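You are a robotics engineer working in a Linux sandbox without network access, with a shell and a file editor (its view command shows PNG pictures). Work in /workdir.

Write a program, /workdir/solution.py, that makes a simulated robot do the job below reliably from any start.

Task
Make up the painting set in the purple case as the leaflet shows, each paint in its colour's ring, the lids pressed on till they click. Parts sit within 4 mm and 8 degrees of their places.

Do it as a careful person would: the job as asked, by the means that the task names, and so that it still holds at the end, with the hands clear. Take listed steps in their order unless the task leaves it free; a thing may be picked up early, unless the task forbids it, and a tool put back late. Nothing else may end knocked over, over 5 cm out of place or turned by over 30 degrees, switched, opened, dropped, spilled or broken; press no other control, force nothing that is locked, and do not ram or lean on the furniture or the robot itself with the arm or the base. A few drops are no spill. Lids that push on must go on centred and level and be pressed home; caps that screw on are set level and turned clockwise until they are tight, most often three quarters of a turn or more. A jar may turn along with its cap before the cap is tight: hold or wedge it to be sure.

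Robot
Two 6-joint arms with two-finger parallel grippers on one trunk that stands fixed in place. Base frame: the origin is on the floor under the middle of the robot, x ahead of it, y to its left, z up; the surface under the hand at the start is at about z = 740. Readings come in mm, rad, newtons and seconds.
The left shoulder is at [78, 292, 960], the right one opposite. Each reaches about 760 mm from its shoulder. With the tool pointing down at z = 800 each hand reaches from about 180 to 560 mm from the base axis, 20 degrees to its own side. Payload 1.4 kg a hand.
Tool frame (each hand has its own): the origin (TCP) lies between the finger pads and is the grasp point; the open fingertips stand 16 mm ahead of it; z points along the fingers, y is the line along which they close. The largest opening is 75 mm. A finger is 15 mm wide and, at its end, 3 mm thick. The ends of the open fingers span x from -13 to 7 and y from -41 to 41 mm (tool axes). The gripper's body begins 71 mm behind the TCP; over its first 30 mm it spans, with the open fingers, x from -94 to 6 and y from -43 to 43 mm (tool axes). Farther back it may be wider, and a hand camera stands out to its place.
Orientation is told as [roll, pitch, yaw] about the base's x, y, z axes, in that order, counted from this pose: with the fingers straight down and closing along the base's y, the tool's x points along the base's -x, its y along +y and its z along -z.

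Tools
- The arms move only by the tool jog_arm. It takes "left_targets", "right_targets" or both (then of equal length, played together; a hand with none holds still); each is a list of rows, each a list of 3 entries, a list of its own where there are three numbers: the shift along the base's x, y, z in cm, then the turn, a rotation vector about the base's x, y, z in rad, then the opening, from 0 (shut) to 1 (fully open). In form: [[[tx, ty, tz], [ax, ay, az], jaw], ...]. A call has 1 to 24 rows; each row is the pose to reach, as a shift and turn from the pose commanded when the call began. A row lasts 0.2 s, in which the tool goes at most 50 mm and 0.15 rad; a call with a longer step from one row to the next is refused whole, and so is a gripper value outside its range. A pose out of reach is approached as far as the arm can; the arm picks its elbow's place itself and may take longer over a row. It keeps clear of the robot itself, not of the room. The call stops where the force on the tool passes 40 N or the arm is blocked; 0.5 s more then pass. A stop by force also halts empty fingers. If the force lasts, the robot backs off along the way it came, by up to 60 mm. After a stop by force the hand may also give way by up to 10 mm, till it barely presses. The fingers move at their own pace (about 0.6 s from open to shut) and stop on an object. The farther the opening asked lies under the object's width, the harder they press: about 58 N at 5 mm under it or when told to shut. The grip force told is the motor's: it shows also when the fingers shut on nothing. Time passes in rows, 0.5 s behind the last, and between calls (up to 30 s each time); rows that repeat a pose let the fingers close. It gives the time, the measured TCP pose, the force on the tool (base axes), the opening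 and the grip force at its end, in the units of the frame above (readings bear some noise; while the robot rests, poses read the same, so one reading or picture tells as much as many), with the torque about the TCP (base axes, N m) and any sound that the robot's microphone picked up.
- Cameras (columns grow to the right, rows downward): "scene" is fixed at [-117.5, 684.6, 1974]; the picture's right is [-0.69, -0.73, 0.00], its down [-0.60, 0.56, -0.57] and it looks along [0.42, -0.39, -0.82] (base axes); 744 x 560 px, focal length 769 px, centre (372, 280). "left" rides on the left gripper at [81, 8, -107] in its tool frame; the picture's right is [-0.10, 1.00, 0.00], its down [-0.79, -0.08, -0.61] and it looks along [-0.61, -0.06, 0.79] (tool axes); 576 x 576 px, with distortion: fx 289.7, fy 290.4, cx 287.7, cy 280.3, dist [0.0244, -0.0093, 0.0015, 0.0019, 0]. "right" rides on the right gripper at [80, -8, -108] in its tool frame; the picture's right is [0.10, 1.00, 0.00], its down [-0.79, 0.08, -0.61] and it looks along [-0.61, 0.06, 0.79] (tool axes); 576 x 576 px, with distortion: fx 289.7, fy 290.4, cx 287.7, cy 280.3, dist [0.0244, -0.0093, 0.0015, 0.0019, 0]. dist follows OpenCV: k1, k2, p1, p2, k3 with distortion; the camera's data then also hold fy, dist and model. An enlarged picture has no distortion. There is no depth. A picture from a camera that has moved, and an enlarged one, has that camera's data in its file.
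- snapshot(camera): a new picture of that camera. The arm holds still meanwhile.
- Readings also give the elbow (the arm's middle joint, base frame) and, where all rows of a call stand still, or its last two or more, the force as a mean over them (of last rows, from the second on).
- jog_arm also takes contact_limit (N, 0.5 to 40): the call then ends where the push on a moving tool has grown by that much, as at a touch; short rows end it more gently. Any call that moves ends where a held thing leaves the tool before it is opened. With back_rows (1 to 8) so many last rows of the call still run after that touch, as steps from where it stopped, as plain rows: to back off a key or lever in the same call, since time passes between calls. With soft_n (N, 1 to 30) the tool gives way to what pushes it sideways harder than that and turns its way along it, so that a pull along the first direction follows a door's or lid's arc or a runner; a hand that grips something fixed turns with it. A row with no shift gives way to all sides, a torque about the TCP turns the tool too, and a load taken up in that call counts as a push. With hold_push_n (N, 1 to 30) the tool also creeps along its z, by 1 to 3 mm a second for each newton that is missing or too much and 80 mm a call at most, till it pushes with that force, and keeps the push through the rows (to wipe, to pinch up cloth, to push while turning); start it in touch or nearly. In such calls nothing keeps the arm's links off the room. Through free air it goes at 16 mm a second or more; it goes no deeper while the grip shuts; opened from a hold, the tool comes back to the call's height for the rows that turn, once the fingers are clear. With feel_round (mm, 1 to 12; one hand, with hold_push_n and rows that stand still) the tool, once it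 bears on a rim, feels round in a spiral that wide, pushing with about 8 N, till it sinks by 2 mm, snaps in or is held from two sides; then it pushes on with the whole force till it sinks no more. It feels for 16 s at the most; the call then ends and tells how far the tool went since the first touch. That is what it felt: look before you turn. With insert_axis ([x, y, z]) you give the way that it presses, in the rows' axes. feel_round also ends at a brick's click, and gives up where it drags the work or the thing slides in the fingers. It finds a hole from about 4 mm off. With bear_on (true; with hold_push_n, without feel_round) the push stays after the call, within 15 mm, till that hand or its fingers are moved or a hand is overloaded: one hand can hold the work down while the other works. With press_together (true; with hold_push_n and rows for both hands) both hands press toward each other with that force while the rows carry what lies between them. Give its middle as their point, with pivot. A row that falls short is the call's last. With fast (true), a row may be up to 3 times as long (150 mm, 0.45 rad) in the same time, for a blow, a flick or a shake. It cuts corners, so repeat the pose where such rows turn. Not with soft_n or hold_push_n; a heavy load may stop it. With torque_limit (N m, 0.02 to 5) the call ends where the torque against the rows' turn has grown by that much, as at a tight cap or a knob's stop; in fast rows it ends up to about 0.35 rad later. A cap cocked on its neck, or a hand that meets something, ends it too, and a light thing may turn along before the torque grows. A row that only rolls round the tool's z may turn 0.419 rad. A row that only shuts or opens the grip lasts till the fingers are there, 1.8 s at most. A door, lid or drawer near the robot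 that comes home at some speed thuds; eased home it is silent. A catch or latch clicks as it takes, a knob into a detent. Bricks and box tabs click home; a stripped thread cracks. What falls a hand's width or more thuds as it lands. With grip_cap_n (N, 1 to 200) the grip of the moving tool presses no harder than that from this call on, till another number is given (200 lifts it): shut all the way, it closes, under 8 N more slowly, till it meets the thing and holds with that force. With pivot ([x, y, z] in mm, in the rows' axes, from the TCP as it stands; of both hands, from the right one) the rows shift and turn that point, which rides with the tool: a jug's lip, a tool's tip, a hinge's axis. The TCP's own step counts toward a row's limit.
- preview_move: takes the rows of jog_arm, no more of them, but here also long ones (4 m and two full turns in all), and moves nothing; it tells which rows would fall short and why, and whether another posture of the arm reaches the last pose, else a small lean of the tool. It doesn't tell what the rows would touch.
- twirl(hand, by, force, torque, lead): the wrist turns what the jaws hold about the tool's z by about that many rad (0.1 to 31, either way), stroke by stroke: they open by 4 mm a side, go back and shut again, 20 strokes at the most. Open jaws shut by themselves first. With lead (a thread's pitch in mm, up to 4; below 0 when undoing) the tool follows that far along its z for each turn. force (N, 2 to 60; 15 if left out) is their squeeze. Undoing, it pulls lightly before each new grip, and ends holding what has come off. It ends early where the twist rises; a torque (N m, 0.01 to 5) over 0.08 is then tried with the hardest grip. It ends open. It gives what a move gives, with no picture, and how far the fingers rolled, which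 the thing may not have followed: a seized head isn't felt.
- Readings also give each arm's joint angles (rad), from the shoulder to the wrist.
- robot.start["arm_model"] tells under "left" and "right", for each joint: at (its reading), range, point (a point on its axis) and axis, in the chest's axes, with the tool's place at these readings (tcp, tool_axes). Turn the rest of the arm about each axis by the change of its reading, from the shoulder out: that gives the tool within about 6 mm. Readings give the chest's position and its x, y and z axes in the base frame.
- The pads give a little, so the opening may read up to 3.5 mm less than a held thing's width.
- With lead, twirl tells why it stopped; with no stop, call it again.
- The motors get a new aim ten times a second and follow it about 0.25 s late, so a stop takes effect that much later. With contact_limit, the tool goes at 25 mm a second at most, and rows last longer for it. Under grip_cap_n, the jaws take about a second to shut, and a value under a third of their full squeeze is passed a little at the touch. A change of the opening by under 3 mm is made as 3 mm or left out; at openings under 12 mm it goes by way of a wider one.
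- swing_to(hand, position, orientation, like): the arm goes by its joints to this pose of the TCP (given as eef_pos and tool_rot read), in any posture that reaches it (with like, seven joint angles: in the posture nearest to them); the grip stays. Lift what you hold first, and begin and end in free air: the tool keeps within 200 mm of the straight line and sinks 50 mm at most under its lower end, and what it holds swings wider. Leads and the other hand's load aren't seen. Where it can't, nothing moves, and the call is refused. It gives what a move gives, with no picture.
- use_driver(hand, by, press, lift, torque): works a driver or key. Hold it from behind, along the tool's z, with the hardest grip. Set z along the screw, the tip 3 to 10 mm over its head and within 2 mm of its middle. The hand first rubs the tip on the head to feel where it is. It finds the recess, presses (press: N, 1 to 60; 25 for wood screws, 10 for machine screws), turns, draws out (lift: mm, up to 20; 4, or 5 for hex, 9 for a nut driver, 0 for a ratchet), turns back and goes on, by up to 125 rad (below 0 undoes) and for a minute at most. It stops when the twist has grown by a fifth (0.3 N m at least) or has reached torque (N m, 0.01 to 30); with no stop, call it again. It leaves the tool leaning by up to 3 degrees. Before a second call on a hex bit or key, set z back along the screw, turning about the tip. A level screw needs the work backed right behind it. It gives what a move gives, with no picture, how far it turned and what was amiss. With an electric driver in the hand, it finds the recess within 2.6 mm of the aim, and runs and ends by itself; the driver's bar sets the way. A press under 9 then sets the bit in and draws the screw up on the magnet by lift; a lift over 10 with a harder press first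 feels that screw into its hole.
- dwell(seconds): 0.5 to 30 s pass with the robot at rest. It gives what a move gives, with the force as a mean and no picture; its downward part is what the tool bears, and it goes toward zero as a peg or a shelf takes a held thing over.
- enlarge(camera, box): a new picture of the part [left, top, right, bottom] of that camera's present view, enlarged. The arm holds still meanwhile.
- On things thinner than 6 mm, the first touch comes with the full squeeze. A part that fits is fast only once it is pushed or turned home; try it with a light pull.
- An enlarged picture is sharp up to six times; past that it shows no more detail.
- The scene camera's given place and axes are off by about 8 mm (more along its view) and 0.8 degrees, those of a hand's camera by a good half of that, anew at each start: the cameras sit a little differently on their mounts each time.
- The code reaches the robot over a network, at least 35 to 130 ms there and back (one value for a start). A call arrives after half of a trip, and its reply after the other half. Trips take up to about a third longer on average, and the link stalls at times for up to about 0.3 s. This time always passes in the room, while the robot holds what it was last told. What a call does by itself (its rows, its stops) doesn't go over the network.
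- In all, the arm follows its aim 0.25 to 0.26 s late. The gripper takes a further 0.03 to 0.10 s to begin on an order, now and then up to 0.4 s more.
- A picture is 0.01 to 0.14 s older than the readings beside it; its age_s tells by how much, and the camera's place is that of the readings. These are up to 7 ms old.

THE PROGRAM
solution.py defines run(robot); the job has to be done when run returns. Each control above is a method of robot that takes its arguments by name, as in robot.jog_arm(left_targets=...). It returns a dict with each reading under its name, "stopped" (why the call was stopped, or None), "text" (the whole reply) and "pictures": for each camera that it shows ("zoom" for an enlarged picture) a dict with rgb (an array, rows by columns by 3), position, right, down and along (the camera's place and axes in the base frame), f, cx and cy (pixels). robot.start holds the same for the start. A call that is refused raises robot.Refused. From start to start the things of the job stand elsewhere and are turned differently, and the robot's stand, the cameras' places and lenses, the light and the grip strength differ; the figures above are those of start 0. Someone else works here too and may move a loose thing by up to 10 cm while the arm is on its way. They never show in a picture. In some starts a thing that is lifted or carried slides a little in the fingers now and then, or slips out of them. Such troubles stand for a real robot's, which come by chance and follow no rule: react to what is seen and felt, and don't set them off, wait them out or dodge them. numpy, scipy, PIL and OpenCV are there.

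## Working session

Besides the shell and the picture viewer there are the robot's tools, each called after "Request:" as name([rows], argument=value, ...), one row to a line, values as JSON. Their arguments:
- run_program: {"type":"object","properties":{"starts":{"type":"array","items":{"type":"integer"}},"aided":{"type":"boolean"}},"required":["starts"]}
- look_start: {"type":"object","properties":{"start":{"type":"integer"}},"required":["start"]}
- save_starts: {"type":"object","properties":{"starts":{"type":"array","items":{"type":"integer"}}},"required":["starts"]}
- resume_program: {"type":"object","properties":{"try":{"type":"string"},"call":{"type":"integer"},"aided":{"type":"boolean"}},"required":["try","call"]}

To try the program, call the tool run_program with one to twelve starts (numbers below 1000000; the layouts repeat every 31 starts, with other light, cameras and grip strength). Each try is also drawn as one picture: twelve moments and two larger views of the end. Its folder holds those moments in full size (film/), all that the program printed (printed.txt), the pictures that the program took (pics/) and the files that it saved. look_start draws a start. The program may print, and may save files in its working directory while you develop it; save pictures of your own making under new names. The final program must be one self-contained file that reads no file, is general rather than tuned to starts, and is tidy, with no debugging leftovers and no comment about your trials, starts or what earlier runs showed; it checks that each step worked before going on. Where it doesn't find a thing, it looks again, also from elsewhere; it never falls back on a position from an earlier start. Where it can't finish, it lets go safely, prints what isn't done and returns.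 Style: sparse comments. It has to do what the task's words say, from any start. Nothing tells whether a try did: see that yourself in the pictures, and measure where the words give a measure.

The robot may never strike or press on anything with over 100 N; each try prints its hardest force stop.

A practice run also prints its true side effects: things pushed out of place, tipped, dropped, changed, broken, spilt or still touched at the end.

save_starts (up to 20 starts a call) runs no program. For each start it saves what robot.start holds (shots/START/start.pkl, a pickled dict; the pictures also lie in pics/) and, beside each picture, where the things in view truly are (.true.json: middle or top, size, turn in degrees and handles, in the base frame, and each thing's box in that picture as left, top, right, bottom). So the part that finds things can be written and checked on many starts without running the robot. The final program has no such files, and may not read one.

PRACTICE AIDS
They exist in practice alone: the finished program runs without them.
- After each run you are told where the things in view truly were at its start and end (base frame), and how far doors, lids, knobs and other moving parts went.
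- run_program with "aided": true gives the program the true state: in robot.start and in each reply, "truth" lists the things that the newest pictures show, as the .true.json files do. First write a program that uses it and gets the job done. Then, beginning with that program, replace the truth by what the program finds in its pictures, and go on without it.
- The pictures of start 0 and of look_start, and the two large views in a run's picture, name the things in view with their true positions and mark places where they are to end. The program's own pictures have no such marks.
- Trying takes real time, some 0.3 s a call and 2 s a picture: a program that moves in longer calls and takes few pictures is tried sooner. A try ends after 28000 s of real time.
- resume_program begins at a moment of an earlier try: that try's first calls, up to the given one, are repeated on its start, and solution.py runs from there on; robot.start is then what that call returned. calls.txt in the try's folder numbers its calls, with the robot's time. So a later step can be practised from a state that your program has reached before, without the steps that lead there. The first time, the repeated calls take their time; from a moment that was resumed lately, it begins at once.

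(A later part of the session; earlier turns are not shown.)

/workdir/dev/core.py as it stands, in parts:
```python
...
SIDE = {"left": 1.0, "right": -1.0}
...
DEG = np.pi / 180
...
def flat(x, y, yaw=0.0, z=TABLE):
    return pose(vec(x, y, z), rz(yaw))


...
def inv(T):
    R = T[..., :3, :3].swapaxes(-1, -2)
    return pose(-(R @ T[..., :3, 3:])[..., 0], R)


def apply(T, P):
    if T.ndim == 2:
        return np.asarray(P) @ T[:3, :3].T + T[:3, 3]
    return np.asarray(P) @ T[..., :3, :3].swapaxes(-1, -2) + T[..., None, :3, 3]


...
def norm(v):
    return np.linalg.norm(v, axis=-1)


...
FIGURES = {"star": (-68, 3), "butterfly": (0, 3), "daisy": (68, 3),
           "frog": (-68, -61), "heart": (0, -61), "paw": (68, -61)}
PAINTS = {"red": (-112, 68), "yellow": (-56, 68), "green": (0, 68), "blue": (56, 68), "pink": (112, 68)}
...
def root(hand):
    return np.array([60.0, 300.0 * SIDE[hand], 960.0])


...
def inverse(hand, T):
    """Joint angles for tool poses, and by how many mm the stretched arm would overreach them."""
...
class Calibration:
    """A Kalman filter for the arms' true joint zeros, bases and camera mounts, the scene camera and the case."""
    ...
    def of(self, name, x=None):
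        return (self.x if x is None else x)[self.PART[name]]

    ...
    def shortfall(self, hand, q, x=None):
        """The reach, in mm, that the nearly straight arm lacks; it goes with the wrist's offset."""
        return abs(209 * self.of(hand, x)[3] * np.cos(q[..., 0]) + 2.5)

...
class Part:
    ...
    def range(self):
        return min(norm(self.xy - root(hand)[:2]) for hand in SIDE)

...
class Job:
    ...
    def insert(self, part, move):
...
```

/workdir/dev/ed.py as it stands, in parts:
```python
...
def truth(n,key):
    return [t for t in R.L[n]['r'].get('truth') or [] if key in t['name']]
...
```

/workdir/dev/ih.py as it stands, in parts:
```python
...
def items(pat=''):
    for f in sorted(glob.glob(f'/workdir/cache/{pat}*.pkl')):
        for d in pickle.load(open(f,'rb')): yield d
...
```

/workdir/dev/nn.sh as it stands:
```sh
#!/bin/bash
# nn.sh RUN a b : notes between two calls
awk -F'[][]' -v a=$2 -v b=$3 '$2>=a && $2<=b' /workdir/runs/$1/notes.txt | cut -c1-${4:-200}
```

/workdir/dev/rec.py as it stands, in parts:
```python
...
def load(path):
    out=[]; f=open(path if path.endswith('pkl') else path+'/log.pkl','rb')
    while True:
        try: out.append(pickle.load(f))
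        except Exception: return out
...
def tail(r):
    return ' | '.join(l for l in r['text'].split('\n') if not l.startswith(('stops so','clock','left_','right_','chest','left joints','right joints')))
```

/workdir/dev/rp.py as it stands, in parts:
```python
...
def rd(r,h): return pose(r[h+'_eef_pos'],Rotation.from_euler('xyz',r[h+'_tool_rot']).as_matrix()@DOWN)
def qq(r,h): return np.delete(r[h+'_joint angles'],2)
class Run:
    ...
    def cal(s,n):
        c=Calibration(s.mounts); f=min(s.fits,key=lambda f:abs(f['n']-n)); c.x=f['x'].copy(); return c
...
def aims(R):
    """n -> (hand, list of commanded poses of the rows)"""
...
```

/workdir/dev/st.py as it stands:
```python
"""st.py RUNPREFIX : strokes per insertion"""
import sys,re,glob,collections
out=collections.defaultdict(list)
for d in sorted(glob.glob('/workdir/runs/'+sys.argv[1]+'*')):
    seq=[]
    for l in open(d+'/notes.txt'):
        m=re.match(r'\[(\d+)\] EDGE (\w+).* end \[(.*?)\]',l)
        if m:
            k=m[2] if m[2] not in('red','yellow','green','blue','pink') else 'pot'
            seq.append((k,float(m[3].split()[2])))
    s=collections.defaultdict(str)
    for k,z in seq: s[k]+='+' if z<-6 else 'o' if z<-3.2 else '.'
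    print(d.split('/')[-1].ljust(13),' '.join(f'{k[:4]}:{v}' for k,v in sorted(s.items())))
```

```bash
cd /workdir && cat dev/rp.py dev/rec.py dev/tail.py dev/head.py dev/ed_.py dev/build.py; cat src/60_sight.py
```

```text
"""Replay helpers."""
import sys,glob,pickle; sys.path.insert(0,'/workdir/dev')
from core import *; import core; from rec import *; from mont import mont; from common import *
np.set_printoptions(suppress=True,precision=1,linewidth=190)
def rd(r,h): return pose(r[h+'_eef_pos'],Rotation.from_euler('xyz',r[h+'_tool_rot']).as_matrix()@DOWN)
def qq(r,h): return np.delete(r[h+'_joint angles'],2)
class Run:
    def __init__(s,name):
        s.d=sorted(glob.glob('/workdir/runs/'+name+'*'))[0]; s.all=load(s.d); s.L={l['n']:l for l in s.all if 'call' in l}
        last={}
        for n in sorted(s.L):
            r=s.L[n]['r']; last.update({k:v for k,v in r.items() if k.startswith(('left','right'))}); r.update(last)
        s.fits=[l for l in s.all if l.get('tag')=='fit']
        n=int(s.d.split('start')[-1]); import json
        j=lambda h:json.load(open(f'{s.d}/pics/000_{h}.json'))
        s.mounts={}
        for l in s.L.values():
            if l['call']=='enlarge' and l['kw']['camera'] in SIDE and l['kw']['camera'] not in s.mounts and l['kw']['box'][2]-l['kw']['box'][0]>570:
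                h=l['kw']['camera']; s.mounts[h]=inv(rd(l['r'],h))@given_pose(l['r']['pictures']['zoom'])
    def cal(s,n):
        c=Calibration(s.mounts); f=min(s.fits,key=lambda f:abs(f['n']-n)); c.x=f['x'].copy(); return c
    def view(s,n,cal=None):
        l=s.L[n]; h=l['kw']['camera']; v=View(pic(l),h)
        if h in SIDE: v.q,v.opening=qq(l['r'],h),l['r'][h+'_opening']; hide_gripper(v,(cal or s.cal(n)).mount(h),1.5)
        return v
def aims(R):
    """n -> (hand, list of commanded poses of the rows)"""
    A={}; out={}
    for n in sorted(R.L):
        l=R.L[n]; kw=l['kw']; r=l['r']
        if l['call']=='swing_to':
            h=kw['hand']; A[h]=pose(kw['position'],Rotation.from_euler('xyz',kw['orientation']).as_matrix()@DOWN); out[n]=(h,[A[h]])
        elif l['call']=='jog_arm':
            h='left' if 'left_targets' in kw else 'right'
            if h not in A: continue
            Ts=[nudged(A[h],np.r_[np.array(a)*10,b]) for a,b,c in kw[h+'_targets']]; out[n]=(h,Ts)
            A[h]=rd(r,h) if r['stopped'] else Ts[-1]
    return out
"""Wraps the robot: logs every call and picture for offline study."""
import pickle,time,numpy as np,cv2
class Rec:
    def __init__(s,robot): s.robot=robot; s.start=robot.start; s.Refused=robot.Refused; s.log=[]; s.n=0; s.f=open('log.pkl','wb')
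    def note(s,**k): pickle.dump(dict(k,n=s.n),s.f); s.f.flush()
    def __getattr__(s,name):
        def call(**kw):
            t=time.time(); r=getattr(s.robot,name)(**kw); s.n+=1
            out={k:v for k,v in r.items() if k!='pictures'}
            out['pictures']={k:dict(p,rgb=cv2.imencode('.png',p['rgb'])[1]) for k,p in r.get('pictures',{}).items()}
            s.note(call=name,kw=kw,r=out,dt=time.time()-t); return r
        return call
def load(path):
    out=[]; f=open(path if path.endswith('pkl') else path+'/log.pkl','rb')
    while True:
        try: out.append(pickle.load(f))
        except Exception: return out
def pic(l):
    p=l['r']['pictures']['zoom']; return dict(p,rgb=cv2.imdecode(p['rgb'],1))
def tail(r):
    return ' | '.join(l for l in r['text'].split('\n') if not l.startswith(('stops so','clock','left_','right_','chest','left joints','right joints')))
def run(robot):
    robot=_R[0]=_Rec(robot); robot.job=Job(robot)
    try: robot.job.run()
    finally: note('clock',robot.job.rig.state['clock'])
import sys as _sys; _sys.path.insert(0,'/workdir/dev')
from rec import Rec as _Rec
import numpy as _np
_np.set_printoptions(suppress=True,precision=1,linewidth=190)
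_R=[None]; _IMS=[]
def note(*a):
    r=_R[0]
    a=[f"[{r.n if r else 0}]"]+[f"{x:.2f}" if isinstance(x,(float,_np.floating)) else x for x in a]
    if r:
        with open('notes.txt','a') as f: print(*a,file=f)
    if not r or a[1] in ('SETBACK','clock'): print(*a,flush=True)
def show(v,cam,f,size=75,px=240):
    r=_R[0]
    c=v.project(cam,f.pose[:3,3]+[0,0,8]); s=v.f/((f.pose[:3,3]-cam[:3,3])@cam[:3,2])*size/px*(2 if f.model.name=='brush' else 1)
    g=np.arange(px)-px/2; im=sample(v.rgb,c+s*vec(*np.meshgrid(g,g)))
    eye=inv(f.pose)@cam
    for P,col in((f.points,(255,0,0)),(v.project(eye,f.model.edges(eye[:3,3])[0]),(0,0,255))):
        for u in P: cv2.circle(im,tuple(((((u-c)/s+px/2)*16).clip(-9999,99999)).round().astype(int)),12,col,-1,cv2.LINE_AA,4)
    cv2.putText(im,f'{r.n if r else 0} {f.model.name} {f.share:.2f} {f.shown:.2f}',(3,12),0,.45,(255,255,0))
    if r: cv2.imwrite(f'fit_{r.n:04d}.jpg',im[...,::-1]); r.note(tag='fit',name=f.model.name,pose=f.pose,cam=cam,share=f.share,case=r.job.cal.case(),x=r.job.cal.x,held=r.job.held)
    else: _IMS.append(im)
def sub(f,a,b,n=1):
    s=open('/workdir/src/'+f).read()
    assert s.count(a)>=1,(f,a)
    assert n==0 or s.count(a)==n,(f,a,s.count(a))
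    open('/workdir/src/'+f,'w').write(s.replace(a,b))
def cut(f,a,b,new):
    """replace from the start of a up to the start of b"""
    s=open('/workdir/src/'+f).read()
    assert s.count(a)==1,(f,a,s.count(a))
    i=s.index(a); j=s.index(b,i+1) if b else len(s)
    open('/workdir/src/'+f,'w').write(s[:i]+new+s[j:])
"""core.py: for offline use; solution.py: the dev build, or the final one with `final`."""
import glob,sys,re
text=''.join(open(f).read() for f in sorted(glob.glob('/workdir/src/*.py')))
head,tail=[open(f'/workdir/dev/{n}.py').read() for n in ('head','tail')]
open('/workdir/dev/core.py','w').write(head+text)
if 'final' in sys.argv:
    open('/workdir/solution.py','w').write(''.join(l for l in text.splitlines(True) if not l.rstrip().endswith('# dev')))
else:
    extra=open(sys.argv[1]).read() if len(sys.argv)>1 else ''
    open('/workdir/solution.py','w').write(head+text+'\n'+extra+'\n'+tail)


def body_points(model):
    return np.r_[lifted(model.rim[::2], 0), lifted(model.rim[::2], model.height)]


def in_frame(T, mm, deg):
    """A prior whose spreads are given along the axes of T."""
    M = np.kron(np.eye(2), T[:3, :3])
    return M @ stiffness(mm, deg) @ M.T


class Sight:
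    """Keeps the calibration and the world up to date from pictures."""

    def __init__(self, rig, world):
        self.rig, self.cal, self.world = rig, rig.cal, world

    def mask(self, view, cam, bodies):
        """Hides (model, pose) pairs in a copy of the view."""
        view = copy.copy(view)
        view.hidden = view.hidden.copy()
        for model, T in bodies:
            P = apply(T, body_points(model))
            depth = (P - cam[:3, 3]) @ cam[:3, 2]
            if depth.min() > 10:
                view.hide(view.project(cam, P), 1.0 * view.f / depth.mean())
        return view

    def before(self, view, cam, part, T):
        """Hides what stands between the camera and a part at T."""
        view = copy.copy(view)
        view.hidden = view.hidden.copy()
        limit = (T[:3, 3] - cam[:3, 3]) @ cam[:3, 2] - 15
        top = vec(*np.mgrid[-160:160:33j, -104:104:21j], RIM).reshape(-1, 3)
        for P in [apply(self.cal.case(), top)] + [apply(S, body_points(model)) for model, S in self.bodies(part)]:
            depth = (P - cam[:3, 3]) @ cam[:3, 2]
            P = P[(depth > 10) & (depth < limit)]
            if len(P) > 2 and P[:, 2].max() > T[2, 3]:
                view.hide(view.project(cam, P), 8)
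        return view

    def bodies(self, without=None):
        return [(p.model, self.world.pose_of(p)) for p in self.world.parts if p is not without]

    def case_corners(self, margin=25):
        return apply(self.cal.case(), [[x * (160 + margin), y * (104 + margin), FOAM] for x in (-1, 1) for y in (-1, 1)])

    def case(self, view, bodies=(), rough=False):
        """The case's pose as it shows in this view, or None."""
        filled = [p.place for p in self.world.parts if p.place]
        cam = self.cal.camera(view)
        view = self.mask(view, cam, bodies)
        eye = inv(self.cal.case()) @ cam
        if rough:
            eye = align_case_roughly(view, eye, stiffness(20, 4))
        eye, information, good, share = align_case(view, eye, stiffness(10, 3), filled)
        if good < 25 or share < (0.6 if good < 60 else 0.4):
            note("no case", view.name, good, share)  # dev
            return None
        noise = stiffness(0.05, 0.01) if view.name == "scene" else stiffness(0.5, 0.15)
        surprise = self.cal.learn(view.name, lambda x: inv(self.cal.case(x)) @ self.cal.camera(view, x), eye,
                                  information, noise)
        cam = self.cal.camera(view)
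        eye = align_case(view, inv(self.cal.case()) @ cam, stiffness(1.0, 0.25), filled, (4, 3), eye)[0]
        note("case", view.name, good, share, surprise)  # dev
        return cam @ inv(eye)

    def fingers(self, view):
        mount, information = align_fingers(view, self.cal.mount(view.name), (12, 8, 4, 3))
        if information is None:
            return False
        self.cal.learn(view.name, lambda x: self.cal.mount(view.name, x), mount, information, stiffness(0.4, 0.15))
        return True

    def fit_at(self, view, xy, choices, span):
        """The best fit round a spot, at any height that the part may lie at there, or None."""
        model, cam = choices[0][0], self.cal.camera(view)
        prior = FAR_OFF if view.name == "scene" else ASKEW if self.world.on_case(xy, 20) or model.name == "brush" else LYING
        best = None
        for z in self.world.grounds(model, xy):
            fit = best_fit(view, cam, np.r_[xy, z], choices, span, prior)
            if fit and (best is None or fit.share > best.share + 0.1):
                best = fit
        return best

    def closer(self, view, fit):
        """The same thing, told from its likes in an enlarged picture, or None."""
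        view = self.rig.look_at(view.name, apply(fit.pose, body_points(fit.model) * [3, 3, 1]))
        choices = [(fit.model, yaw_of(fit.pose))] if fit.model.name == "brush" else UPRIGHTS
        closer = self.fit_at(view, fit.pose[:2, 3], choices, 16)
        note("closer", fit.model.name, fit.pose[:3, 3], fit.share, closer and (closer.model.name, closer.share))  # dev
        return closer

    def scan(self, view, low, high):
        """Takes in the parts that show on the table between two corners."""
        world = self.world

        def skip(P):
            return world.on_case(P, 6) or world.behind_leaflet(P) > 0

        for fit in detect(view, self.cal.camera(view), low, high, skip, self.fit_at):
            known = any(norm(p.xy - fit.pose[:2, 3]) < 20 for p in world.loose(fit.model.name))
            fit = fit if known or view.name == "scene" else self.closer(view, fit)
            if fit and not skip(fit.pose[:3, 3]):
                world.absorb(fit)
        note("scan", view.name, "lost", [p.model.name for p in world.lost()])  # dev

    def seek(self, view, part, xy):
        """Looks for one part all round a spot, also on the case and among other things."""
        world, model, eye = self.world, part.model, self.cal.camera(view)[:3, 3]
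        for place in world.places(model.name) * (model.name != "lid"):
            if self.seated(view, model, place, 0.65):
                part.pose, part.place = self.cal.case() @ home(model, place), place
                return
        known = [unit(apply(T, UP * m.height) - eye) for m, T in self.bodies() if m is model or m.name not in PAINTS]
        spots = [xy + d for d in itertools.product(np.arange(-150, 151, 50), repeat=2)]
        fits = [self.fit_at(view, spot, turns_of(model), 30) for spot in spots if world.behind_leaflet(spot) < 0]
        fits = [f for f in fits if f and f.model is model]
        for fit in sorted(fits, key=lambda f: -f.share):
            ray = apply(fit.pose, UP * model.height) - eye
            if all(norm(unit(ray) - k) * norm(ray) > 12 for k in known):
                known.append(unit(ray))
                fit = self.closer(view, fit)
                if fit and fit.model is model:
                    world.put(part, fit.pose)
                    return

    def lying(self, view, part, span=22):
        """The part's pose where it is thought to lie, or None."""
        model, cam = part.model, self.cal.camera(view)
        choices = [(model, yaw_of(part.pose) + a * DEG) for a in ((0, -9, 9) if model.symmetry else (0,))]
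        free = self.fit_at(view, part.xy, choices, span)
        if free is None:
            free = Fit(view.about(cam, part.pose[:3, 3], 70), cam, model, part.pose, LYING, (7, 4, 2.5, 1.5, 1))
            if free.share < 0.7:
                return None
        T = flat(*free.pose[:2, 3], yaw_of(free.pose), self.world.ground(model, free.pose))
        fit = Fit(view.about(cam, T[:3, 3], 70), cam, model, T, stiffness([15, 15, 1.5], [0.5, 0.5, 15]), (1.5, 1, 1),
                  free.pose)
        fit = (fit if fit.share > free.share - 0.2 else free).sharpen(view, cam)
        note("lying", model.name, between(part.pose, fit.pose)[:3], fit.pose[2, 3], fit.share, free.share, fit.shown)  # dev
        show(view, cam, fit)  # dev
        return fit.pose if fit.share > 0.5 else None

    def confirm(self, view, model, T, prior):
        """The pose of a part that is expected at T, or None."""
        cam = self.cal.camera(view)
        fits = [Fit(view, cam, model, T, prior, reaches).sharpen(view, cam) for reaches in ((1,), (3, 2, 1.5, 1))]
        fit = max(fits, key=lambda f: f.crisp + 0.15 * f.share)
        note("confirm", model.name, between(T, fit.pose)[:3], between(T, fit.pose)[3:] / DEG, fit.share, fit.crisp, fit.shown)  # dev
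        show(view, cam, fit)  # dev
        return fit.pose if fit.share + fit.crisp > 0.9 else None

    def in_jaws(self, view, part):
        """The pose of the part between the open fingers, or None."""
        view = self.before(view, self.cal.camera(view), part, part.pose)
        T = self.confirm(view, part.model, part.pose, stiffness([2.5, 2.5, 1], [1, 1, 2]))
        return self.lying(view, part, 12) if T is None else T

    def under_lid(self, view, T, lid):
        """The pose of a lid at T, moved to where its pot shows; `lid` is where the held lid is."""
        pot = raised(T, FLOOR - LID_ON)
        colour = min(PAINTS, key=lambda c: norm(apply(self.cal.case(), [*PAINTS[c], 0])[:2] - T[:2, 3]))
        view = self.mask(view, self.cal.camera(view), [(MODELS["lid"], lid)])
        seen = self.confirm(view, Sunk(MODELS[colour], FOAM - FLOOR + 1), pot, stiffness([1.2, 1.2, 0.7], 0.3))
        return T if seen is None else pose((seen - pot)[:3, 3]) @ T

    def in_hand(self, view, part, held):
        """The part's pose in the tool's frame, looked for about `held`, or None."""
        model, cam = part.model, self.cal.camera(view)
        tool = cam @ inv(self.cal.mount(view.name))
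        guess = tool @ held
        view = self.before(view, cam, part, guess)
        near, straight, wide = [in_frame(tool, *s) for s in (([2, 1, 2], [1, 2.5, 2]), ([8, 1, 8], [0.3, 0.3, 1]),
                                                             ([10, 1.5, 10], [3, 15, 8]))]
        fits = [Fit(view, cam, model, guess, prior, reaches).sharpen(view, cam, near)
                for prior, reaches in ((near, (1,)), (straight, (2.5, 1.5, 1)), (near, (2.5, 1.5, 1, 1)))]
        slid = []
        for x, z, pitch in itertools.product((0, -5, 5), (0, -5, 5, 10), (0, -12, 12)):
            start = nudged(guess, np.r_[tool[:3, :3] @ [x, 0, z], tool[:3, 1] * pitch * DEG])
            slid += [Fit(view, cam, model, start, prior, (4, 2.5, 1.5, 1)) for prior in (wide, straight)[:1 + (x == 0)]]
        for fit in sorted(slid, key=lambda f: -f.share):
            if len(fits) < 8 and all(norm(between(f.pose, fit.pose) * [1, 1, 1, 25, 25, 25]) > 1.2 for f in fits):
                fits.append(fit.sharpen(view, cam, wide))

        def merit(fit):
            x = between(guess, fit.pose)
            return fit.crisp + 0.15 * fit.share - 0.03 * np.log1p(x @ near @ x)

        best = max(fits, key=merit)
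        note("in hand", between(guess, best.pose)[:3], between(guess, best.pose)[3:] / DEG, best.share, best.crisp, fits.index(best))  # dev
        show(view, cam, best)  # dev
        return inv(tool) @ best.pose if best.share + best.crisp > 0.8 else None

    def seated(self, view, model, place, share=0.4):
        """Whether such a part shows in this place."""
        cam, T = self.cal.camera(view), self.cal.case() @ home(model, place)
        shown = model if model.name in COUNTS else Sunk(model, FOAM - FLOOR + 1)
        fit = Fit(view, cam, shown, T, stiffness([1.5, 1.5, 0.7], 2), (2.5, 1.5, 1))
        off = between(T, fit.pose)
        note("seated", model.name, off[:3], off[3:] / DEG, fit.share, fit.shown)  # dev
        show(view, cam, fit)  # dev
        return fit.share > share and norm(off[:3]) < 3.5
```

```bash
cd /workdir && cat > /tmp/a.py <<'E'
import sys; sys.path.insert(0,'/workdir/dev')
from rp import *
np.set_printoptions(suppress=True,precision=3,linewidth=190)
R=Run('025_start10'); A=aims(R); cal=R.cal(100)
print(cal.of('left')[:6]/DEG, cal.shortfall('left',np.zeros(6)))
for n in list(range(97,107))+list(range(117,123)):
    h,Ts=A[n]; q,sp=inverse(h,Ts[-1]); r=R.L[n]['r']
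    print(n,'cmd',q,round(float(sp),1),Ts[-1][:3,3].round(1),'| read',qq(r,h),r[h+'_joint angles'][2],rd(r,h)[:3,3], tail(r)[:80])
E
python3 /tmp/a.py; grep -A1 "ROWS" runs/025_start10/notes.txt | head -12 | cut -c1-330
```

```text
[-0.433  0.362 -0.087 -5.91   0.011  1.403] 19.056476184586092
97 cmd [ 0.363  1.219  0.988  0.024  1.508 -0.045] 35.6 [677.1  56.3 772.1] | read [ 0.36   1.211  0.981  0.033  1.506 -0.047] 0.0 [679.6  58.1 777.9] 
98 cmd [ 0.364  1.225  0.966  0.021  1.508 -0.045] 33.6 [681.9  54.3 776.8] | read [ 0.36   1.222  0.962  0.033  1.506 -0.044] 0.0 [682.6  56.9 778.7] 
99 cmd [ 0.364  1.23   0.956  0.016  1.508 -0.045] 32.7 [684.7  53.  779.1] | read [ 0.363  1.227  0.953  0.028  1.511 -0.044] 0.0 [684.7  54.5 780.7] 
100 cmd [ 0.364  1.23   0.956  0.016  1.508 -0.045] 32.7 [684.7  53.  779.1] | read [ 0.363  1.227  0.949  0.028  1.51  -0.044] 0.0 [685.2  54.6 781.8] 
101 cmd [ 0.364  1.241  0.929  0.048  1.509 -0.046] 30.3 [684.2  53.2 777.2] | read [ 0.361  1.234  0.935  0.044  1.51  -0.044] 0.0 [685.4  55.1 780. ] 
102 cmd [ 0.365  1.265  0.869  0.11   1.51  -0.047] 25.3 [684.2  53.1 775.2] | read [ 0.363  1.253  0.883  0.101  1.508 -0.047] 0.0 [684.7  53.7 779.1] 
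103 cmd [ 0.365  1.303  0.778  0.197  1.511 -0.048] 18.5 [684.8  52.9 773.4] | read [ 0.363  1.295  0.777  0.195  1.51  -0.049] 0.0 [686.9  53.1 779. ] 
104 cmd [ 0.365  1.369  0.627  0.317  1.512 -0.05 ] 9.6 [686.8  52.2 772.1] | read [ 0.361  1.374  0.628  0.328  1.508 -0.049] 0.0 [684.2  55.6 766.5] 
105 cmd [ 0.365  1.349  0.628  0.345  1.513 -0.051] 9.7 [684.9  53.1 780.3] | read [ 0.365  1.36   0.607  0.347  1.511 -0.049] 0.0 [687.1  52.4 781.1] 
106 cmd [ 0.365  1.348  0.628  0.359  1.513 -0.051] 9.7 [682.5  54.1 778.9] | read [ 0.363  1.347  0.627  0.351  1.51  -0.049] 0.0 [685.   54.1 781.1] 
117 cmd [ 0.364  1.224  1.033 -0.045  1.51  -0.048] 40.0 [675.7  56.6 762.1] | read [ 0.361  1.211  1.045 -0.068  1.508 -0.044] 0.0 [679.1  56.6 769.6] 
118 cmd [ 0.365  1.252  0.937  0.071  1.511 -0.051] 31.0 [676.2  56.4 762.9] | read [ 0.363  1.237  0.953  0.047  1.508 -0.049] 0.0 [679.5  56.4 770.3] 
119 cmd [ 0.366  1.299  0.81   0.203  1.513 -0.053] 20.8 [676.6  56.2 762.5] | read [ 0.363  1.288  0.813  0.19   1.513 -0.051] 0.0 [680.6  56.1 770.2] 
120 cmd [ 0.366  1.373  0.633  0.34   1.515 -0.055] 9.9 [680.3  54.8 763.1] | read [ 0.361  1.382  0.627  0.374  1.513 -0.052] 0.0 [675.5  60.1 756.3] 
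121 cmd [ 0.366  1.353  0.631  0.354  1.515 -0.056] 9.8 [681.8  54.3 775.1] | read [ 0.365  1.361  0.595  0.374  1.515 -0.052] 0.0 [685.3  54.1 781.2] 
122 cmd [ 0.366  1.352  0.629  0.339  1.515 -0.056] 9.7 [685.1  53.  778.7] | read [ 0.365  1.351  0.625  0.333  1.513 -0.058] 0.0 [687.6  52.8 782. ] 
[106] ROWS lid V0 tilt 52 ux -0.90 
     1.1 -1.0  0.9  6.8 | -2.0 -1.1  1.9  7.3 | -4.8  0.2  4.2  7.9 | -5.2 -0.0  5.3  8.0 | -5.1 -0.6  3.3  7.5 | -4.6  1.0  1.8  6.1 | -5.6  0.7  0.9  4.4 |  1.2 -0.4-13.1  0.8 | -2.0  1.5  1.6  1.7 | -0.1  0.8  1.4  1.2 |
--
[122] ROWS lid V1 tilt 52 ux -0.90 
     2.3 -0.6 -0.7 10.7 |  2.8  0.3 -2.4 10.5 |  2.8  0.4 -3.3 10.4 |  2.1  0.6 -3.6 10.3 |  1.8  0.6 -5.0 10.2 |  1.1  0.8 -5.0 10.0 |  1.1  0.5 -5.5 10.0 |  0.8  0.7 -6.0  8.3 |  0.9  0.7 -6.5  5.6 |  1.1  0.5 -8.0  2.5 | 11.4 -1.0-23.9 -2.6 |  1.1  0.7  1.8  0.2 | -2.7  0.9  3.1  1.4 |
--
[135] ROWS lid V0 tilt 52 ux -0.90 
     2.6  0.6 -0.3  7.0 | -0.7  0.2 -0.4  7.3 | -3.2 -0.8  1.5  7.8 | -3.1  0.1  1.4  7.8 | -3.1  0.0  0.3  7.4 | -2.3  0.0 -2.9  5.7 | -3.4 -0.0 -3.1  4.0 | -1.6  0.7 -7.7  1.6 | -3.3  0.2 -3.6  1.6 | -0.0 -1.4 -7.7  0.5 |
--
[151] ROWS lid V1 tilt 52 ux -0.90 
     1.7 -0.2  3.9  5.7 |  1.4  0.3  3.1  5.6 |  1.1  0.6  2.4  5.7 |  0.0  0.2  1.4  5.7 | -0.8  0.9  1.2  5.7 | -1.9  1.2  1.4  5.7 | -1.7  0.8  0.9  5.7 | -1.8  1.2  0.5  5.2 | -2.2  1.3  0.3  3.9 |  4.0  1.0-11.4  0.4 | -3.7  0.8  1.3  2.4 | -3.4  0.7  0.0  2.3 | -5.9 -0.6  4.0  3.1 |
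--
```

```bash
cd /workdir && ls shots/0 shots/0/pics; cat dev/q1.py; cat dev/common.py; sed -n 1,40p src/30_case.py; cat src/15_shapes.py | cut -c1-160
```

```text
shots/0:
pics
start.pkl

shots/0/pics:
000_left.json
000_left.png
000_left.true.json
000_right.json
000_right.png
000_right.true.json
000_scene.json
000_scene.png
000_scene.true.json
import sys,time; sys.path.insert(0,'dev')
from p1 import *; from common import *
def mk(s):
    st=start(s); rd=lambda h:pose(st[h+'_eef_pos'],Rotation.from_euler('xyz',st[h+'_tool_rot']).as_matrix()@DOWN)
    cal=Calibration({h:inv(rd(h))@given_pose(st['pictures'][h]) for h in SIDE}); TR=truth(s); t=TR[0]; cal.x[40:]=*t['centre'][:2],t['yaw']*DEG
    W=World(cal); v=View(st['pictures']['scene'],'scene'); case=cal.case()
    eye=align_case_roughly(v,inv(case)@v.given,stiffness(15,1.5)); eye=align_case(v,eye,stiffness(10,1),reaches=(4,3,2))[0]
    W.chart(v,case@eye); W.find_leaflet()
    x0=min(t['centre'][0] for t in TR)-45; W.green[:]=(W.grid[...,0]>x0)&(abs(W.grid[...,1]-60)<640); W.dark[:]=0; W.mat[:]=0; cal.x[[6,23]]=float(__import__('os').environ.get('BX',0)); cal.x[[3,20]]=cal.x[6]/240
    for t in TR[1:]:
        m=MODELS[kind(t['name'])]; yaw=t['yaw']*DEG
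        if m.name=='brush': yaw=np.pi+wrap(yaw-np.pi,np.pi)
        p=W.lost(m.name)[0]; p.pose=flat(*t['centre'][:2],yaw,t['foot_top_z'][0])
        W.put(p,p.pose)
    return W
if __name__=='__main__':
  G={}
  for s in map(int,sys.argv[1:]):
    W=mk(s); P=Planner(W); P.grasps=G; t0=time.time(); out=[]; hand=None
    far=lambda p:-min(norm(p.xy-root(h)[:2]) for h in SIDE)
    for names in (list(FIGURES),['brush'],list(PAINTS),['lid']):
        for p in sorted([p for n in names for p in W.loose(n)],key=far):
            name=p.model.name; txt=name[:4]+':'
            for k in range(5):
                places=[q for q in (SLOTS if name=='brush' else PAINTS if name=='lid' else [name]) if not any(o.place==q and o.model is p.model for o in W.parts)]
                m=P.plan(p,places,hand)
                if m is None: txt+='FAIL'; break
                hand=m.hand; txt+=f"{hand[0]}{np.arccos(-m.grasp[2,2])/DEG:.0f}"+(f"({m.cost:.0f})" if k==0 else '')
                if m.place: p.place=m.place; break
                D=isinstance(m,Drag); p.pose=pose(39*m.pull)@p.pose if D else m.goal; txt+='D' if D else 't'
            if len(txt)>13 or 'FAIL' in txt: out.append(txt)
    print(s,'L' if W.leaflet is not None else '-',round(time.time()-t0),' '.join(out),flush=True)
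import json,pickle,numpy as np
def truth(s):
    T={}
    for c in ['scene','left','right']:
        for t in json.load(open(f'/workdir/shots/{s}/pics/000_{c}.true.json'))['things']:
            T[(t['name'],tuple(t['centre']))]=t
    return list(T.values())
def start(s): return pickle.load(open(f'/workdir/shots/{s}/start.pkl','rb'))


# The case in its own frame: x along the row of rings, y toward it, z from the table.
FLOOR, FOAM, RING, RIM = 8.0, 16.0, 16.3, 17.6
FIGURES = {"star": (-68, 3), "butterfly": (0, 3), "daisy": (68, 3),
           "frog": (-68, -61), "heart": (0, -61), "paw": (68, -61)}
PAINTS = {"red": (-112, 68), "yellow": (-56, 68), "green": (0, 68), "blue": (56, 68), "pink": (112, 68)}
SLOTS = {"slot 1": (-128, -28), "slot 2": (128, -28)}
COLOURS = {"red": (205, 50, 45), "yellow": (225, 185, 40), "green": (60, 155, 75), "blue": (60, 125, 195),
           "pink": (235, 130, 155), "wood": (170, 130, 75), "foam": (100, 55, 125), "handle": (210, 65, 85), "white": (200, 200, 200)}
TINT = {k: chroma(np.log(np.add(c, 10.0))) for k, c in COLOURS.items()}


def slot_outline():
    a = np.linspace(0, np.pi / 2, 5)
    quarter = np.r_[np.c_[15 + 6 * np.cos(a), 11 + 6 * np.sin(a)], [[5.75, 17], [5.75, 63.7]]]
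    half = np.r_[quarter, quarter[::-1] * [-1, 1]]
    return np.r_[half, -half]


class CaseModel:
    GRID = 0.25

    def __init__(self):
        self.holes = {k: outline(POCKETS[k]) + c for k, c in FIGURES.items()}
        self.holes.update({k: slot_outline() + c for k, c in SLOTS.items()})
        self.holes.update({k: circle(15.7) + c for k, c in PAINTS.items()})
        cut = np.zeros((int(216 / self.GRID), int(328 / self.GRID)), np.uint8)
        for P in self.holes.values():
            cv2.fillPoly(cut, [np.round(self.cell(P) * 16).astype(np.int32)], 1, shift=4)
        self.inside = cv2.distanceTransform(cut, cv2.DIST_L2, 5) * self.GRID
        self.lips = {k: (resample(P, 2.5), outward(resample(P, 2.5))) for k, P in self.holes.items()}

    def cell(self, P):
        return (P[..., :2] + [164, 108]) / self.GRID - 0.5

    def depth_in_hole(self, P):
        return sample(self.inside, self.cell(P).reshape(-1, P.shape[-2], 2)).reshape(P.shape[:-1])

    def purple(self, P, eye):
# Outlines about their middles, as x y pairs in tenths of a millimetre.
POCKETS = {
    "star": """-4 234 -13 230 -20 223 -60 154 -87 125 -123 106 -206 88 -222 77 -224 72 -224 63 -215 45 -165 -11
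        -146 -46 -140 -85 -146 -169 -142 -184 -135 -191 -131 -192 -121 -191 -37 -159 2 -153 41 -160 109 -191
        124 -194 134 -193 142 -187 147 -168 139 -88 144 -49 165 -9 221 55 224 64 223 74 217 82 208 86 130
        103 90 123 62 151 18 224 6 232""",
    "butterfly": """233 187 221 196 198 206 168 210 153 210 120 200 67 172 27 175 17 173 6 164 -16 130 -24 124 -33 120
        -43 120 -47 122 -71 147 -80 152 -90 154 -100 152 -124 135 -129 133 -198 141 -238 133 -263 117 -278
        97 -287 74 -290 49 -288 35 -274 -3 -242 -41 -208 -62 -156 -78 -152 -81 -150 -85 -151 -90 -179 -126
        -184 -140 -186 -154 -184 -174 -178 -193 -169 -206 -152 -224 -140 -232 -121 -239 -96 -240 -81 -236
        -41 -217 3 -169 16 -160 34 -152 64 -152 112 -165 152 -167 181 -161 210 -142 226 -117 231 -103 229
        -68 225 -59 212 -43 186 -29 179 -23 179 -18 182 -14 211 6 234 32 239 41 259 87 263 132 262 141 250
        169""",
    "daisy": """116 197 88 208 63 209 54 206 7 177 -3 176 -54 207 -64 208 -89 207 -103 204 -121 194 -132 185 -145
        169 -153 146 -150 96 -152 87 -160 81 -196 65 -215 48 -223 30 -228 16 -228 -14 -221 -38 -206 -58 -198
        -64 -157 -83 -154 -86 -151 -96 -153 -146 -151 -155 -137 -182 -118 -198 -90 -209 -60 -209 -46 -204 -9
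        -179 1 -176 10 -180 52 -207 86 -209 96 -207 119 -197 144 -172 154 -144 150 -89 157 -83 198 -64 216
        -47 227 -19 228 11 227 21 220 40 211 51 196 64 159 80 152 87 150 96 151 151 149 161 139 178 125 192""",
    "frog": """261 8 252 31 244 44 179 106 139 181 132 188 116 199 82 209 58 208 48 205 4 181 -5 178 -15 177 -48
        188 -70 199 -104 204 -119 200 -127 195 -156 167 -161 159 -174 111 -183 93 -239 43 -248 32 -261 4
        -264 -35 -256 -69 -236 -104 -208 -132 -174 -154 -124 -175 -94 -181 -15 -187 50 -183 104 -174 156
        -157 196 -136 231 -108 248 -83 259 -61 264 -36 264 -11""",
    "heart": """-82 270 -116 262 -157 243 -192 215 -218 185 -241 146 -256 104 -264 65 -265 15 -256 -45 -239 -97 -212
        -156 -183 -203 -150 -240 -113 -274 -81 -289 -42 -293 16 -278 87 -240 156 -191 216 -138 250 -95 275
        -46 289 8 291 62 286 97 273 135 248 166 228 181 171 201 81 206 2 257 -42 269""",
    "paw": """-64 251 -81 241 -91 230 -109 184 -128 148 -194 95 -201 88 -214 61 -218 46 -221 12 -216 -28 -206 -77
        -191 -119 -170 -153 -136 -189 -115 -204 -75 -224 -46 -232 8 -236 53 -230 91 -217 124 -195 141 -177
        170 -130 184 -104 218 -5 221 30 218 50 213 64 205 76 158 135 134 200 126 212 105 226 86 231 61 232
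        27 222 18 222 -6 240 -15 245 -54 252""",
}
```

```bash
cd /workdir && cat > /tmp/a.py <<'E'
import sys; sys.path.insert(0,'/workdir/dev')
from rp import *
for s in range(31):
    TR=truth(s); t=TR[0]; C=flat(*t['centre'][:2],t['yaw']*DEG)
    d={k:min(norm(apply(C,[*v,0])[:2]-root(h)[:2]) for h in SIDE) for k,v in {**PAINTS,**FIGURES}.items()}
    others=[np.array(x['centre'][:2]) for x in TR[1:]]
    loc=[(apply(inv(C),[*o,740])[:2]) for o in others]
    gap=min(norm((abs(l)-[160,104]).clip(0)) for l in loc)
    print(s,np.round(t['centre'][:2]),round(t['yaw']),'rings',[int(d[k]) for k in PAINTS],'figs',int(max(d[k] for k in FIGURES)),'nearest part centre to the case',int(gap))
E
python3 /tmp/a.py; for r in runs/02[2-5]*; do python3 - <<E
import sys; sys.path.insert(0,'/workdir/dev')
from rp import *
import pickle
f=[l for l in load('$r') if l.get('tag')=='fit']
if f:
  c=Calibration({}); c.x=f[-1]['x']; print('$r'[5:],[round(float(c.shortfall(h,np.zeros(6))),1) for h in SIDE],(c.x[[3,20]]/DEG).round(1),c.x[[6,23]].round(0))
E
done
```

```text
0 [519.  75.] -90 rings [538, 553, 573, 597, 588] figs 547 nearest part centre to the case 42
1 [512.  40.] 7 rings [391, 436, 483, 532, 582] figs 600 nearest part centre to the case 56
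2 [496. -15.] -90 rings [543, 566, 579, 553, 532] figs 523 nearest part centre to the case 60
3 [469.  25.] -90 rings [504, 524, 550, 547, 522] figs 495 nearest part centre to the case 43
4 [531.  75.] -92 rings [555, 567, 584, 607, 595] figs 555 nearest part centre to the case 56
5 [519.  25.] -90 rings [551, 570, 594, 591, 568] figs 537 nearest part centre to the case 41
6 [419.  75.] -90 rings [441, 459, 482, 511, 501] figs 465 nearest part centre to the case 51
7 [576. -14.] -85 rings [606, 631, 652, 634, 620] figs 592 nearest part centre to the case 63
8 [512.  -4.] -6 rings [413, 464, 516, 568, 622] figs 596 nearest part centre to the case 45
9 [489.  75.] -96 rings [522, 532, 548, 568, 548] figs 516 nearest part centre to the case 52
10 [557. 108.] -174 rings [663, 614, 567, 521, 477] figs 595 nearest part centre to the case 54
11 [463. 108.] 164 rings [570, 516, 462, 409, 357] figs 514 nearest part centre to the case 60
12 [369. -25.] -90 rings [433, 463, 466, 435, 410] figs 415 nearest part centre to the case 49
13 [488.  72.] -89 rings [507, 523, 545, 571, 562] figs 523 nearest part centre to the case 58
14 [499.  68.] -90 rings [521, 536, 557, 583, 567] figs 534 nearest part centre to the case 33
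15 [463.  32.] -86 rings [487, 510, 539, 551, 528] figs 488 nearest part centre to the case 56
16 [506. -19.] -88 rings [549, 574, 586, 563, 545] figs 529 nearest part centre to the case 45
17 [531. 127.] -90 rings [542, 551, 566, 585, 609] figs 531 nearest part centre to the case 49
18 [469.  25.] -90 rings [504, 524, 550, 547, 522] figs 495 nearest part centre to the case 53
19 [506. -85.] -78 rings [554, 575, 561, 552, 548] figs 518 nearest part centre to the case 51
20 [427.  58.] -91 rings [456, 474, 498, 527, 497] figs 469 nearest part centre to the case 61
21 [434. -19.] -177 rings [536, 484, 433, 384, 336] figs 524 nearest part centre to the case 56
22 [447. -70.] 86 rings [334, 362, 396, 434, 413] figs 539 nearest part centre to the case 72
23 [519. -75.] -90 rings [588, 597, 573, 553, 538] figs 547 nearest part centre to the case 48
24 [418. 157.] -176 rings [516, 466, 419, 374, 332] figs 448 nearest part centre to the case 65
25 [394. -83.] -90 rings [484, 485, 456, 433, 415] figs 441 nearest part centre to the case 55
26 [369. -75.] -90 rings [459, 470, 439, 413, 393] figs 428 nearest part centre to the case 51
27 [507. -69.] -93 rings [582, 590, 562, 539, 522] figs 543 nearest part centre to the case 58
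28 [358. 130.] -91 rings [372, 384, 404, 429, 461] figs 382 nearest part centre to the case 53
29 [394. 126.] -177 rings [507, 460, 415, 373, 335] figs 437 nearest part centre to the case 94
30 [362.  64.] -100 rings [412, 424, 444, 466, 425] figs 416 nearest part centre to the case 60
022_start1 [11.6, 5.3] [2.5 0.8] [6. 0.]
022_start10 [21.2, 6.8] [-6.5  1.2] [-21.  12.]
022_start12 [3.1, 16.6] [0.2 3.9] [-6. 16.]
022_start2 [3.5, 3.6] [-1.6  0.3] [-3.  5.]
022_start3 [13.5, 3.6] [ 3.  -1.7] [13. -9.]
022_start4 [1.7, 5.5] [-0.2  0.8] [ -6. -12.]
022_start8 [2.8, 0.8] [ 0.1 -0.9] [ 1. -4.]
022_start9 [2.8, 2.4] [ 0.1 -0. ] [2. 0.]
023_start13 [3.8, 2.6] [-1.7  0. ] [-6.  2.]
023_start16 [5.6, 6.7] [0.9 1.1] [2. 6.]
023_start17 [10.4, 1.8] [ 2.2 -1.2] [ 6. -8.]
023_start5 [4.0, 5.2] [0.4 0.7] [1. 2.]
024_start0 [11.1, 13.2] [-3.7  2.9] [-22.   6.]
024_start10 [22.3, 6.1] [-6.8  1. ] [-20.  17.]
024_start13 [4.3, 1.8] [-1.9 -0.2] [-6.  0.]
024_start16 [5.4, 6.0] [0.8 1. ] [2. 4.]
024_start17 [10.1, 1.8] [ 2.1 -1.2] [ 6. -7.]
024_start19 [0.4, 20.5] [-0.8  4.9] [-8. 18.]
024_start23 [26.9, 8.7] [ 6.7 -3.1] [ 14. -22.]
024_start26 [13.5, 9.0] [3.  1.8] [11.  9.]
024_start28 [4.6, 16.5] [0.6 3.8] [-7.  7.]
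024_start4 [1.1, 5.6] [-0.4  0.9] [-3. -4.]
024_start5 [3.3, 4.3] [0.2 0.5] [-1. -3.]
024_start7 [7.9, 10.4] [1.5 2.2] [-4. -6.]
025_start0 [10.2, 13.3] [-3.5  3. ] [-22.   4.]
025_start10 [19.2, 5.9] [-6.   0.9] [-22.   8.]
025_start4 [2.3, 6.3] [-0.1  1.1] [ -5. -10.]
025_start5 [3.8, 5.3] [0.4 0.8] [1. 2.]
```

```bash
cd /workdir && python3 dev/st2.py 024 023; python3 dev/st.py 024; bash dev/nn.sh 025_start5 62 78 220; bash dev/nn.sh 025_start10 248 260 220
```

```text
fig 0 12 first 22 / 24 later 2 / 7 ok end mean [ 0.3 -0.3 -5.8] sd [0.8 0.8 1.1]
fig 12 30 first 19 / 20 later 0 / 0 ok end mean [ 0.3 -0.  -7. ] sd [0.8 0.6 1. ]
fig 30 42 first 12 / 14 later 0 / 10 ok end mean [-0.4  0.3 -6.2] sd [0.9 0.6 1.3]
fig 42 47 first 5 / 7 later 2 / 2 ok end mean [ 0.2  0.6 -6.5] sd [0.9 1.3 0.9]
fig 47 53 first 5 / 9 later 2 / 10 ok end mean [ 0.1  0.6 -7.1] sd [1.7 1.3 2.2]
fig 53 61 first 0 / 1 later 1 / 1 ok end mean [ 0.5  1.6 -9.2] sd [0. 0. 0.]
brush 0 12 first 12 / 12 later 0 / 0 ok end mean [ 0.6 -0.6 -6.2] sd [0.7 0.5 1. ]
brush 12 30 first 8 / 8 later 0 / 0 ok end mean [-0.3 -1.1 -6.8] sd [1.  0.3 1.2]
brush 30 42 first 3 / 3 later 0 / 0 ok end mean [-1.2 -1.3 -7.7] sd [0.3 0.2 0.9]
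pot 0 12 first 8 / 8 later 0 / 0 ok end mean [-0.9 -1.3 -8.4] sd [0.1 0.6 0.5]
pot 12 30 first 21 / 21 later 0 / 0 ok end mean [-0.5  0.3 -8.8] sd [0.7 0.7 0.6]
pot 30 42 first 17 / 17 later 0 / 0 ok end mean [-1.1  0.6 -8.5] sd [0.9 1.  0.7]
pot 42 47 first 4 / 4 later 0 / 0 ok end mean [-1.   0.5 -7.7] sd [1.1 0.7 0.2]
pot 47 53 first 7 / 8 later 1 / 2 ok end mean [ 0.1  0.6 -7.8] sd [1.9 1.1 1.5]
lid 0 12 first 6 / 8 later 2 / 2 ok end mean [-0.9 -1.1 -7.5] sd [0.8 0.9 0.3]
lid 12 30 first 18 / 23 later 5 / 7 ok end mean [-1.2  0.2 -7.7] sd [0.9 0.9 0.9]
lid 30 42 first 16 / 23 later 7 / 16 ok end mean [-1.1  0.7 -7.6] sd [0.7 0.9 0.8]
lid 42 47 first 2 / 5 later 2 / 7 ok end mean [-1.1  0.6 -7.3] sd [0.4 1.  0.4]
lid 47 53 first 0 / 1 later 1 / 4 ok end mean [ 0.4 -0.3 -7.6] sd [0. 0. 0.]
024_start0    brus:o+ butt:+ dais:+ frog:.+ hear:+ lid:.++++...+ paw:o pot:o++++ star:...+
024_start10   brus:+o butt:+ dais:+ frog:+ lid:+++.......+ paw:o pot:++++ star:..+.......o
024_start13   brus:o+ butt:o dais:+ frog:+ hear:+ lid:.+++++ paw:o pot:+++++ star:o
024_start16   brus:o+ butt:+ dais:+ frog:o hear:o lid:+.++++ paw:.+ pot:+++++ star:..+
024_start17   brus:++ butt:+ dais:+ frog:+ hear:+ lid:++.+++ paw:+ pot:+++++
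024_start19   brus:+o butt:+ dais:+ frog:+ hear:+ lid:+++++ paw:+ pot:+++++ star:+
024_start23   brus:++ butt:o dais:+ frog:o hear:o lid:.+++++ paw:o pot:+++++ star:......o
024_start26   brus:+ butt:o dais:+ frog:+ hear:o lid:+++.++ paw:o pot:+++++ star:+
024_start28   brus:++ butt:o dais:o frog:o hear:.....o lid:++++ paw:+ pot:++++ star:o
024_start4    brus:o+ butt:+ dais:+ frog:.o hear:+ lid:+++o....+ paw:+ pot:..+++++ star:o
024_start5    brus:++ butt:......o dais:+ frog:o hear:+ lid:..+.o....+.++ paw:+ pot:+++++ star:+
024_start7    brus:o+ butt:. dais:+ frog:+ hear:+ lid:+.+...+...++..+ paw:+ pot:+++++ star:+
[62] confirm butterfly [ 0.4 -0.4 -0.8] [ 0.5 -0.3 -0.8] 0.90 0.67 0.50
[62] DRAG butterfly tool [-41.8   2.2  -1.9] part [-38.7   1.   -0.8   0.5  -0.3  -0.8]
[63] PLAN butterfly [676.7  -3.2] right 49.00 None 17.74
[65] lying butterfly [-0.9 -2.6  2.9] 740.67 0.86 0.86 1.00
[66] lying butterfly [-0.1  0.1 -0.5] 740.14 0.85 0.86 1.00
[66] PLAN butterfly [675.8  -5.8] right 49.00 None 16.48
[68] confirm butterfly [2.3 0.6 0.9] [ 0.1 -1.2 -0.8] 0.53 0.57 0.63
[68] around [4.5 0.3 0.5] -2.41 [ 0.2 -0.2 -0.9] miss [ 2.3 -0.3 -0.4] [-0.4  0.3  1.5]
[70] confirm butterfly [-1.  -0.3 -0.2] [ 0.3 -1.3  0.5] 0.41 0.66 0.59
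[70] around [1.2 0.3 2.9] -0.43 [ 0.6 -0.6  0.5] miss [2.1 0.6 3. ] [1.4 0.1 1.2]
[72] confirm butterfly [-1.3 -1.7 -0.3] [ 2.4 -1.5 -0.2] 0.71 0.60 0.70
[72] around [-1.5 -1.9 -2.5] -0.65 [ 0.2 -0.5 -0.2] miss [-0.1 -0.2 -2.3] [3.1 0.6 3.6]
[73] gripped 47.80 52.83 25.90
[73] SETBACK x the fingers missed it
[73] clock 143.30
[248] PLAN star [360.  -70.9] left 40.00 star 3.17
[250] lying star [ 0.2 -1.1  0.9] 740.93 0.95 0.95 1.00
[251] lying star [ 0.3  0.2 -0.3] 740.67 0.95 0.95 1.00
[251] PLAN star [360.5 -71.7] left 40.00 star 3.17
[253] confirm star [ 0.2 -0.3 -0.4] [-0.  -1.   0.1] 0.85 0.63 1.00
[253] around [ 0.5  0.9 -1.5] 0.65 [-0.1 -0.1  0.2] miss [ 0.2  1.2 -1.1] [ 0.5 -0.1  0.8]
[254] gripped 41.60 42.31 21.40
[255] in hand [-0.1 -0.3  1.1] [-0.1 -1.1 -0.3] 0.87 0.68 2
[255] sides [inf 1.5]
[256] STOP hest position: [0.1, -0.1, 960.0]
[257] SETBACK x stopped in row 9 (left hand): 
[258] clock 406.80
```

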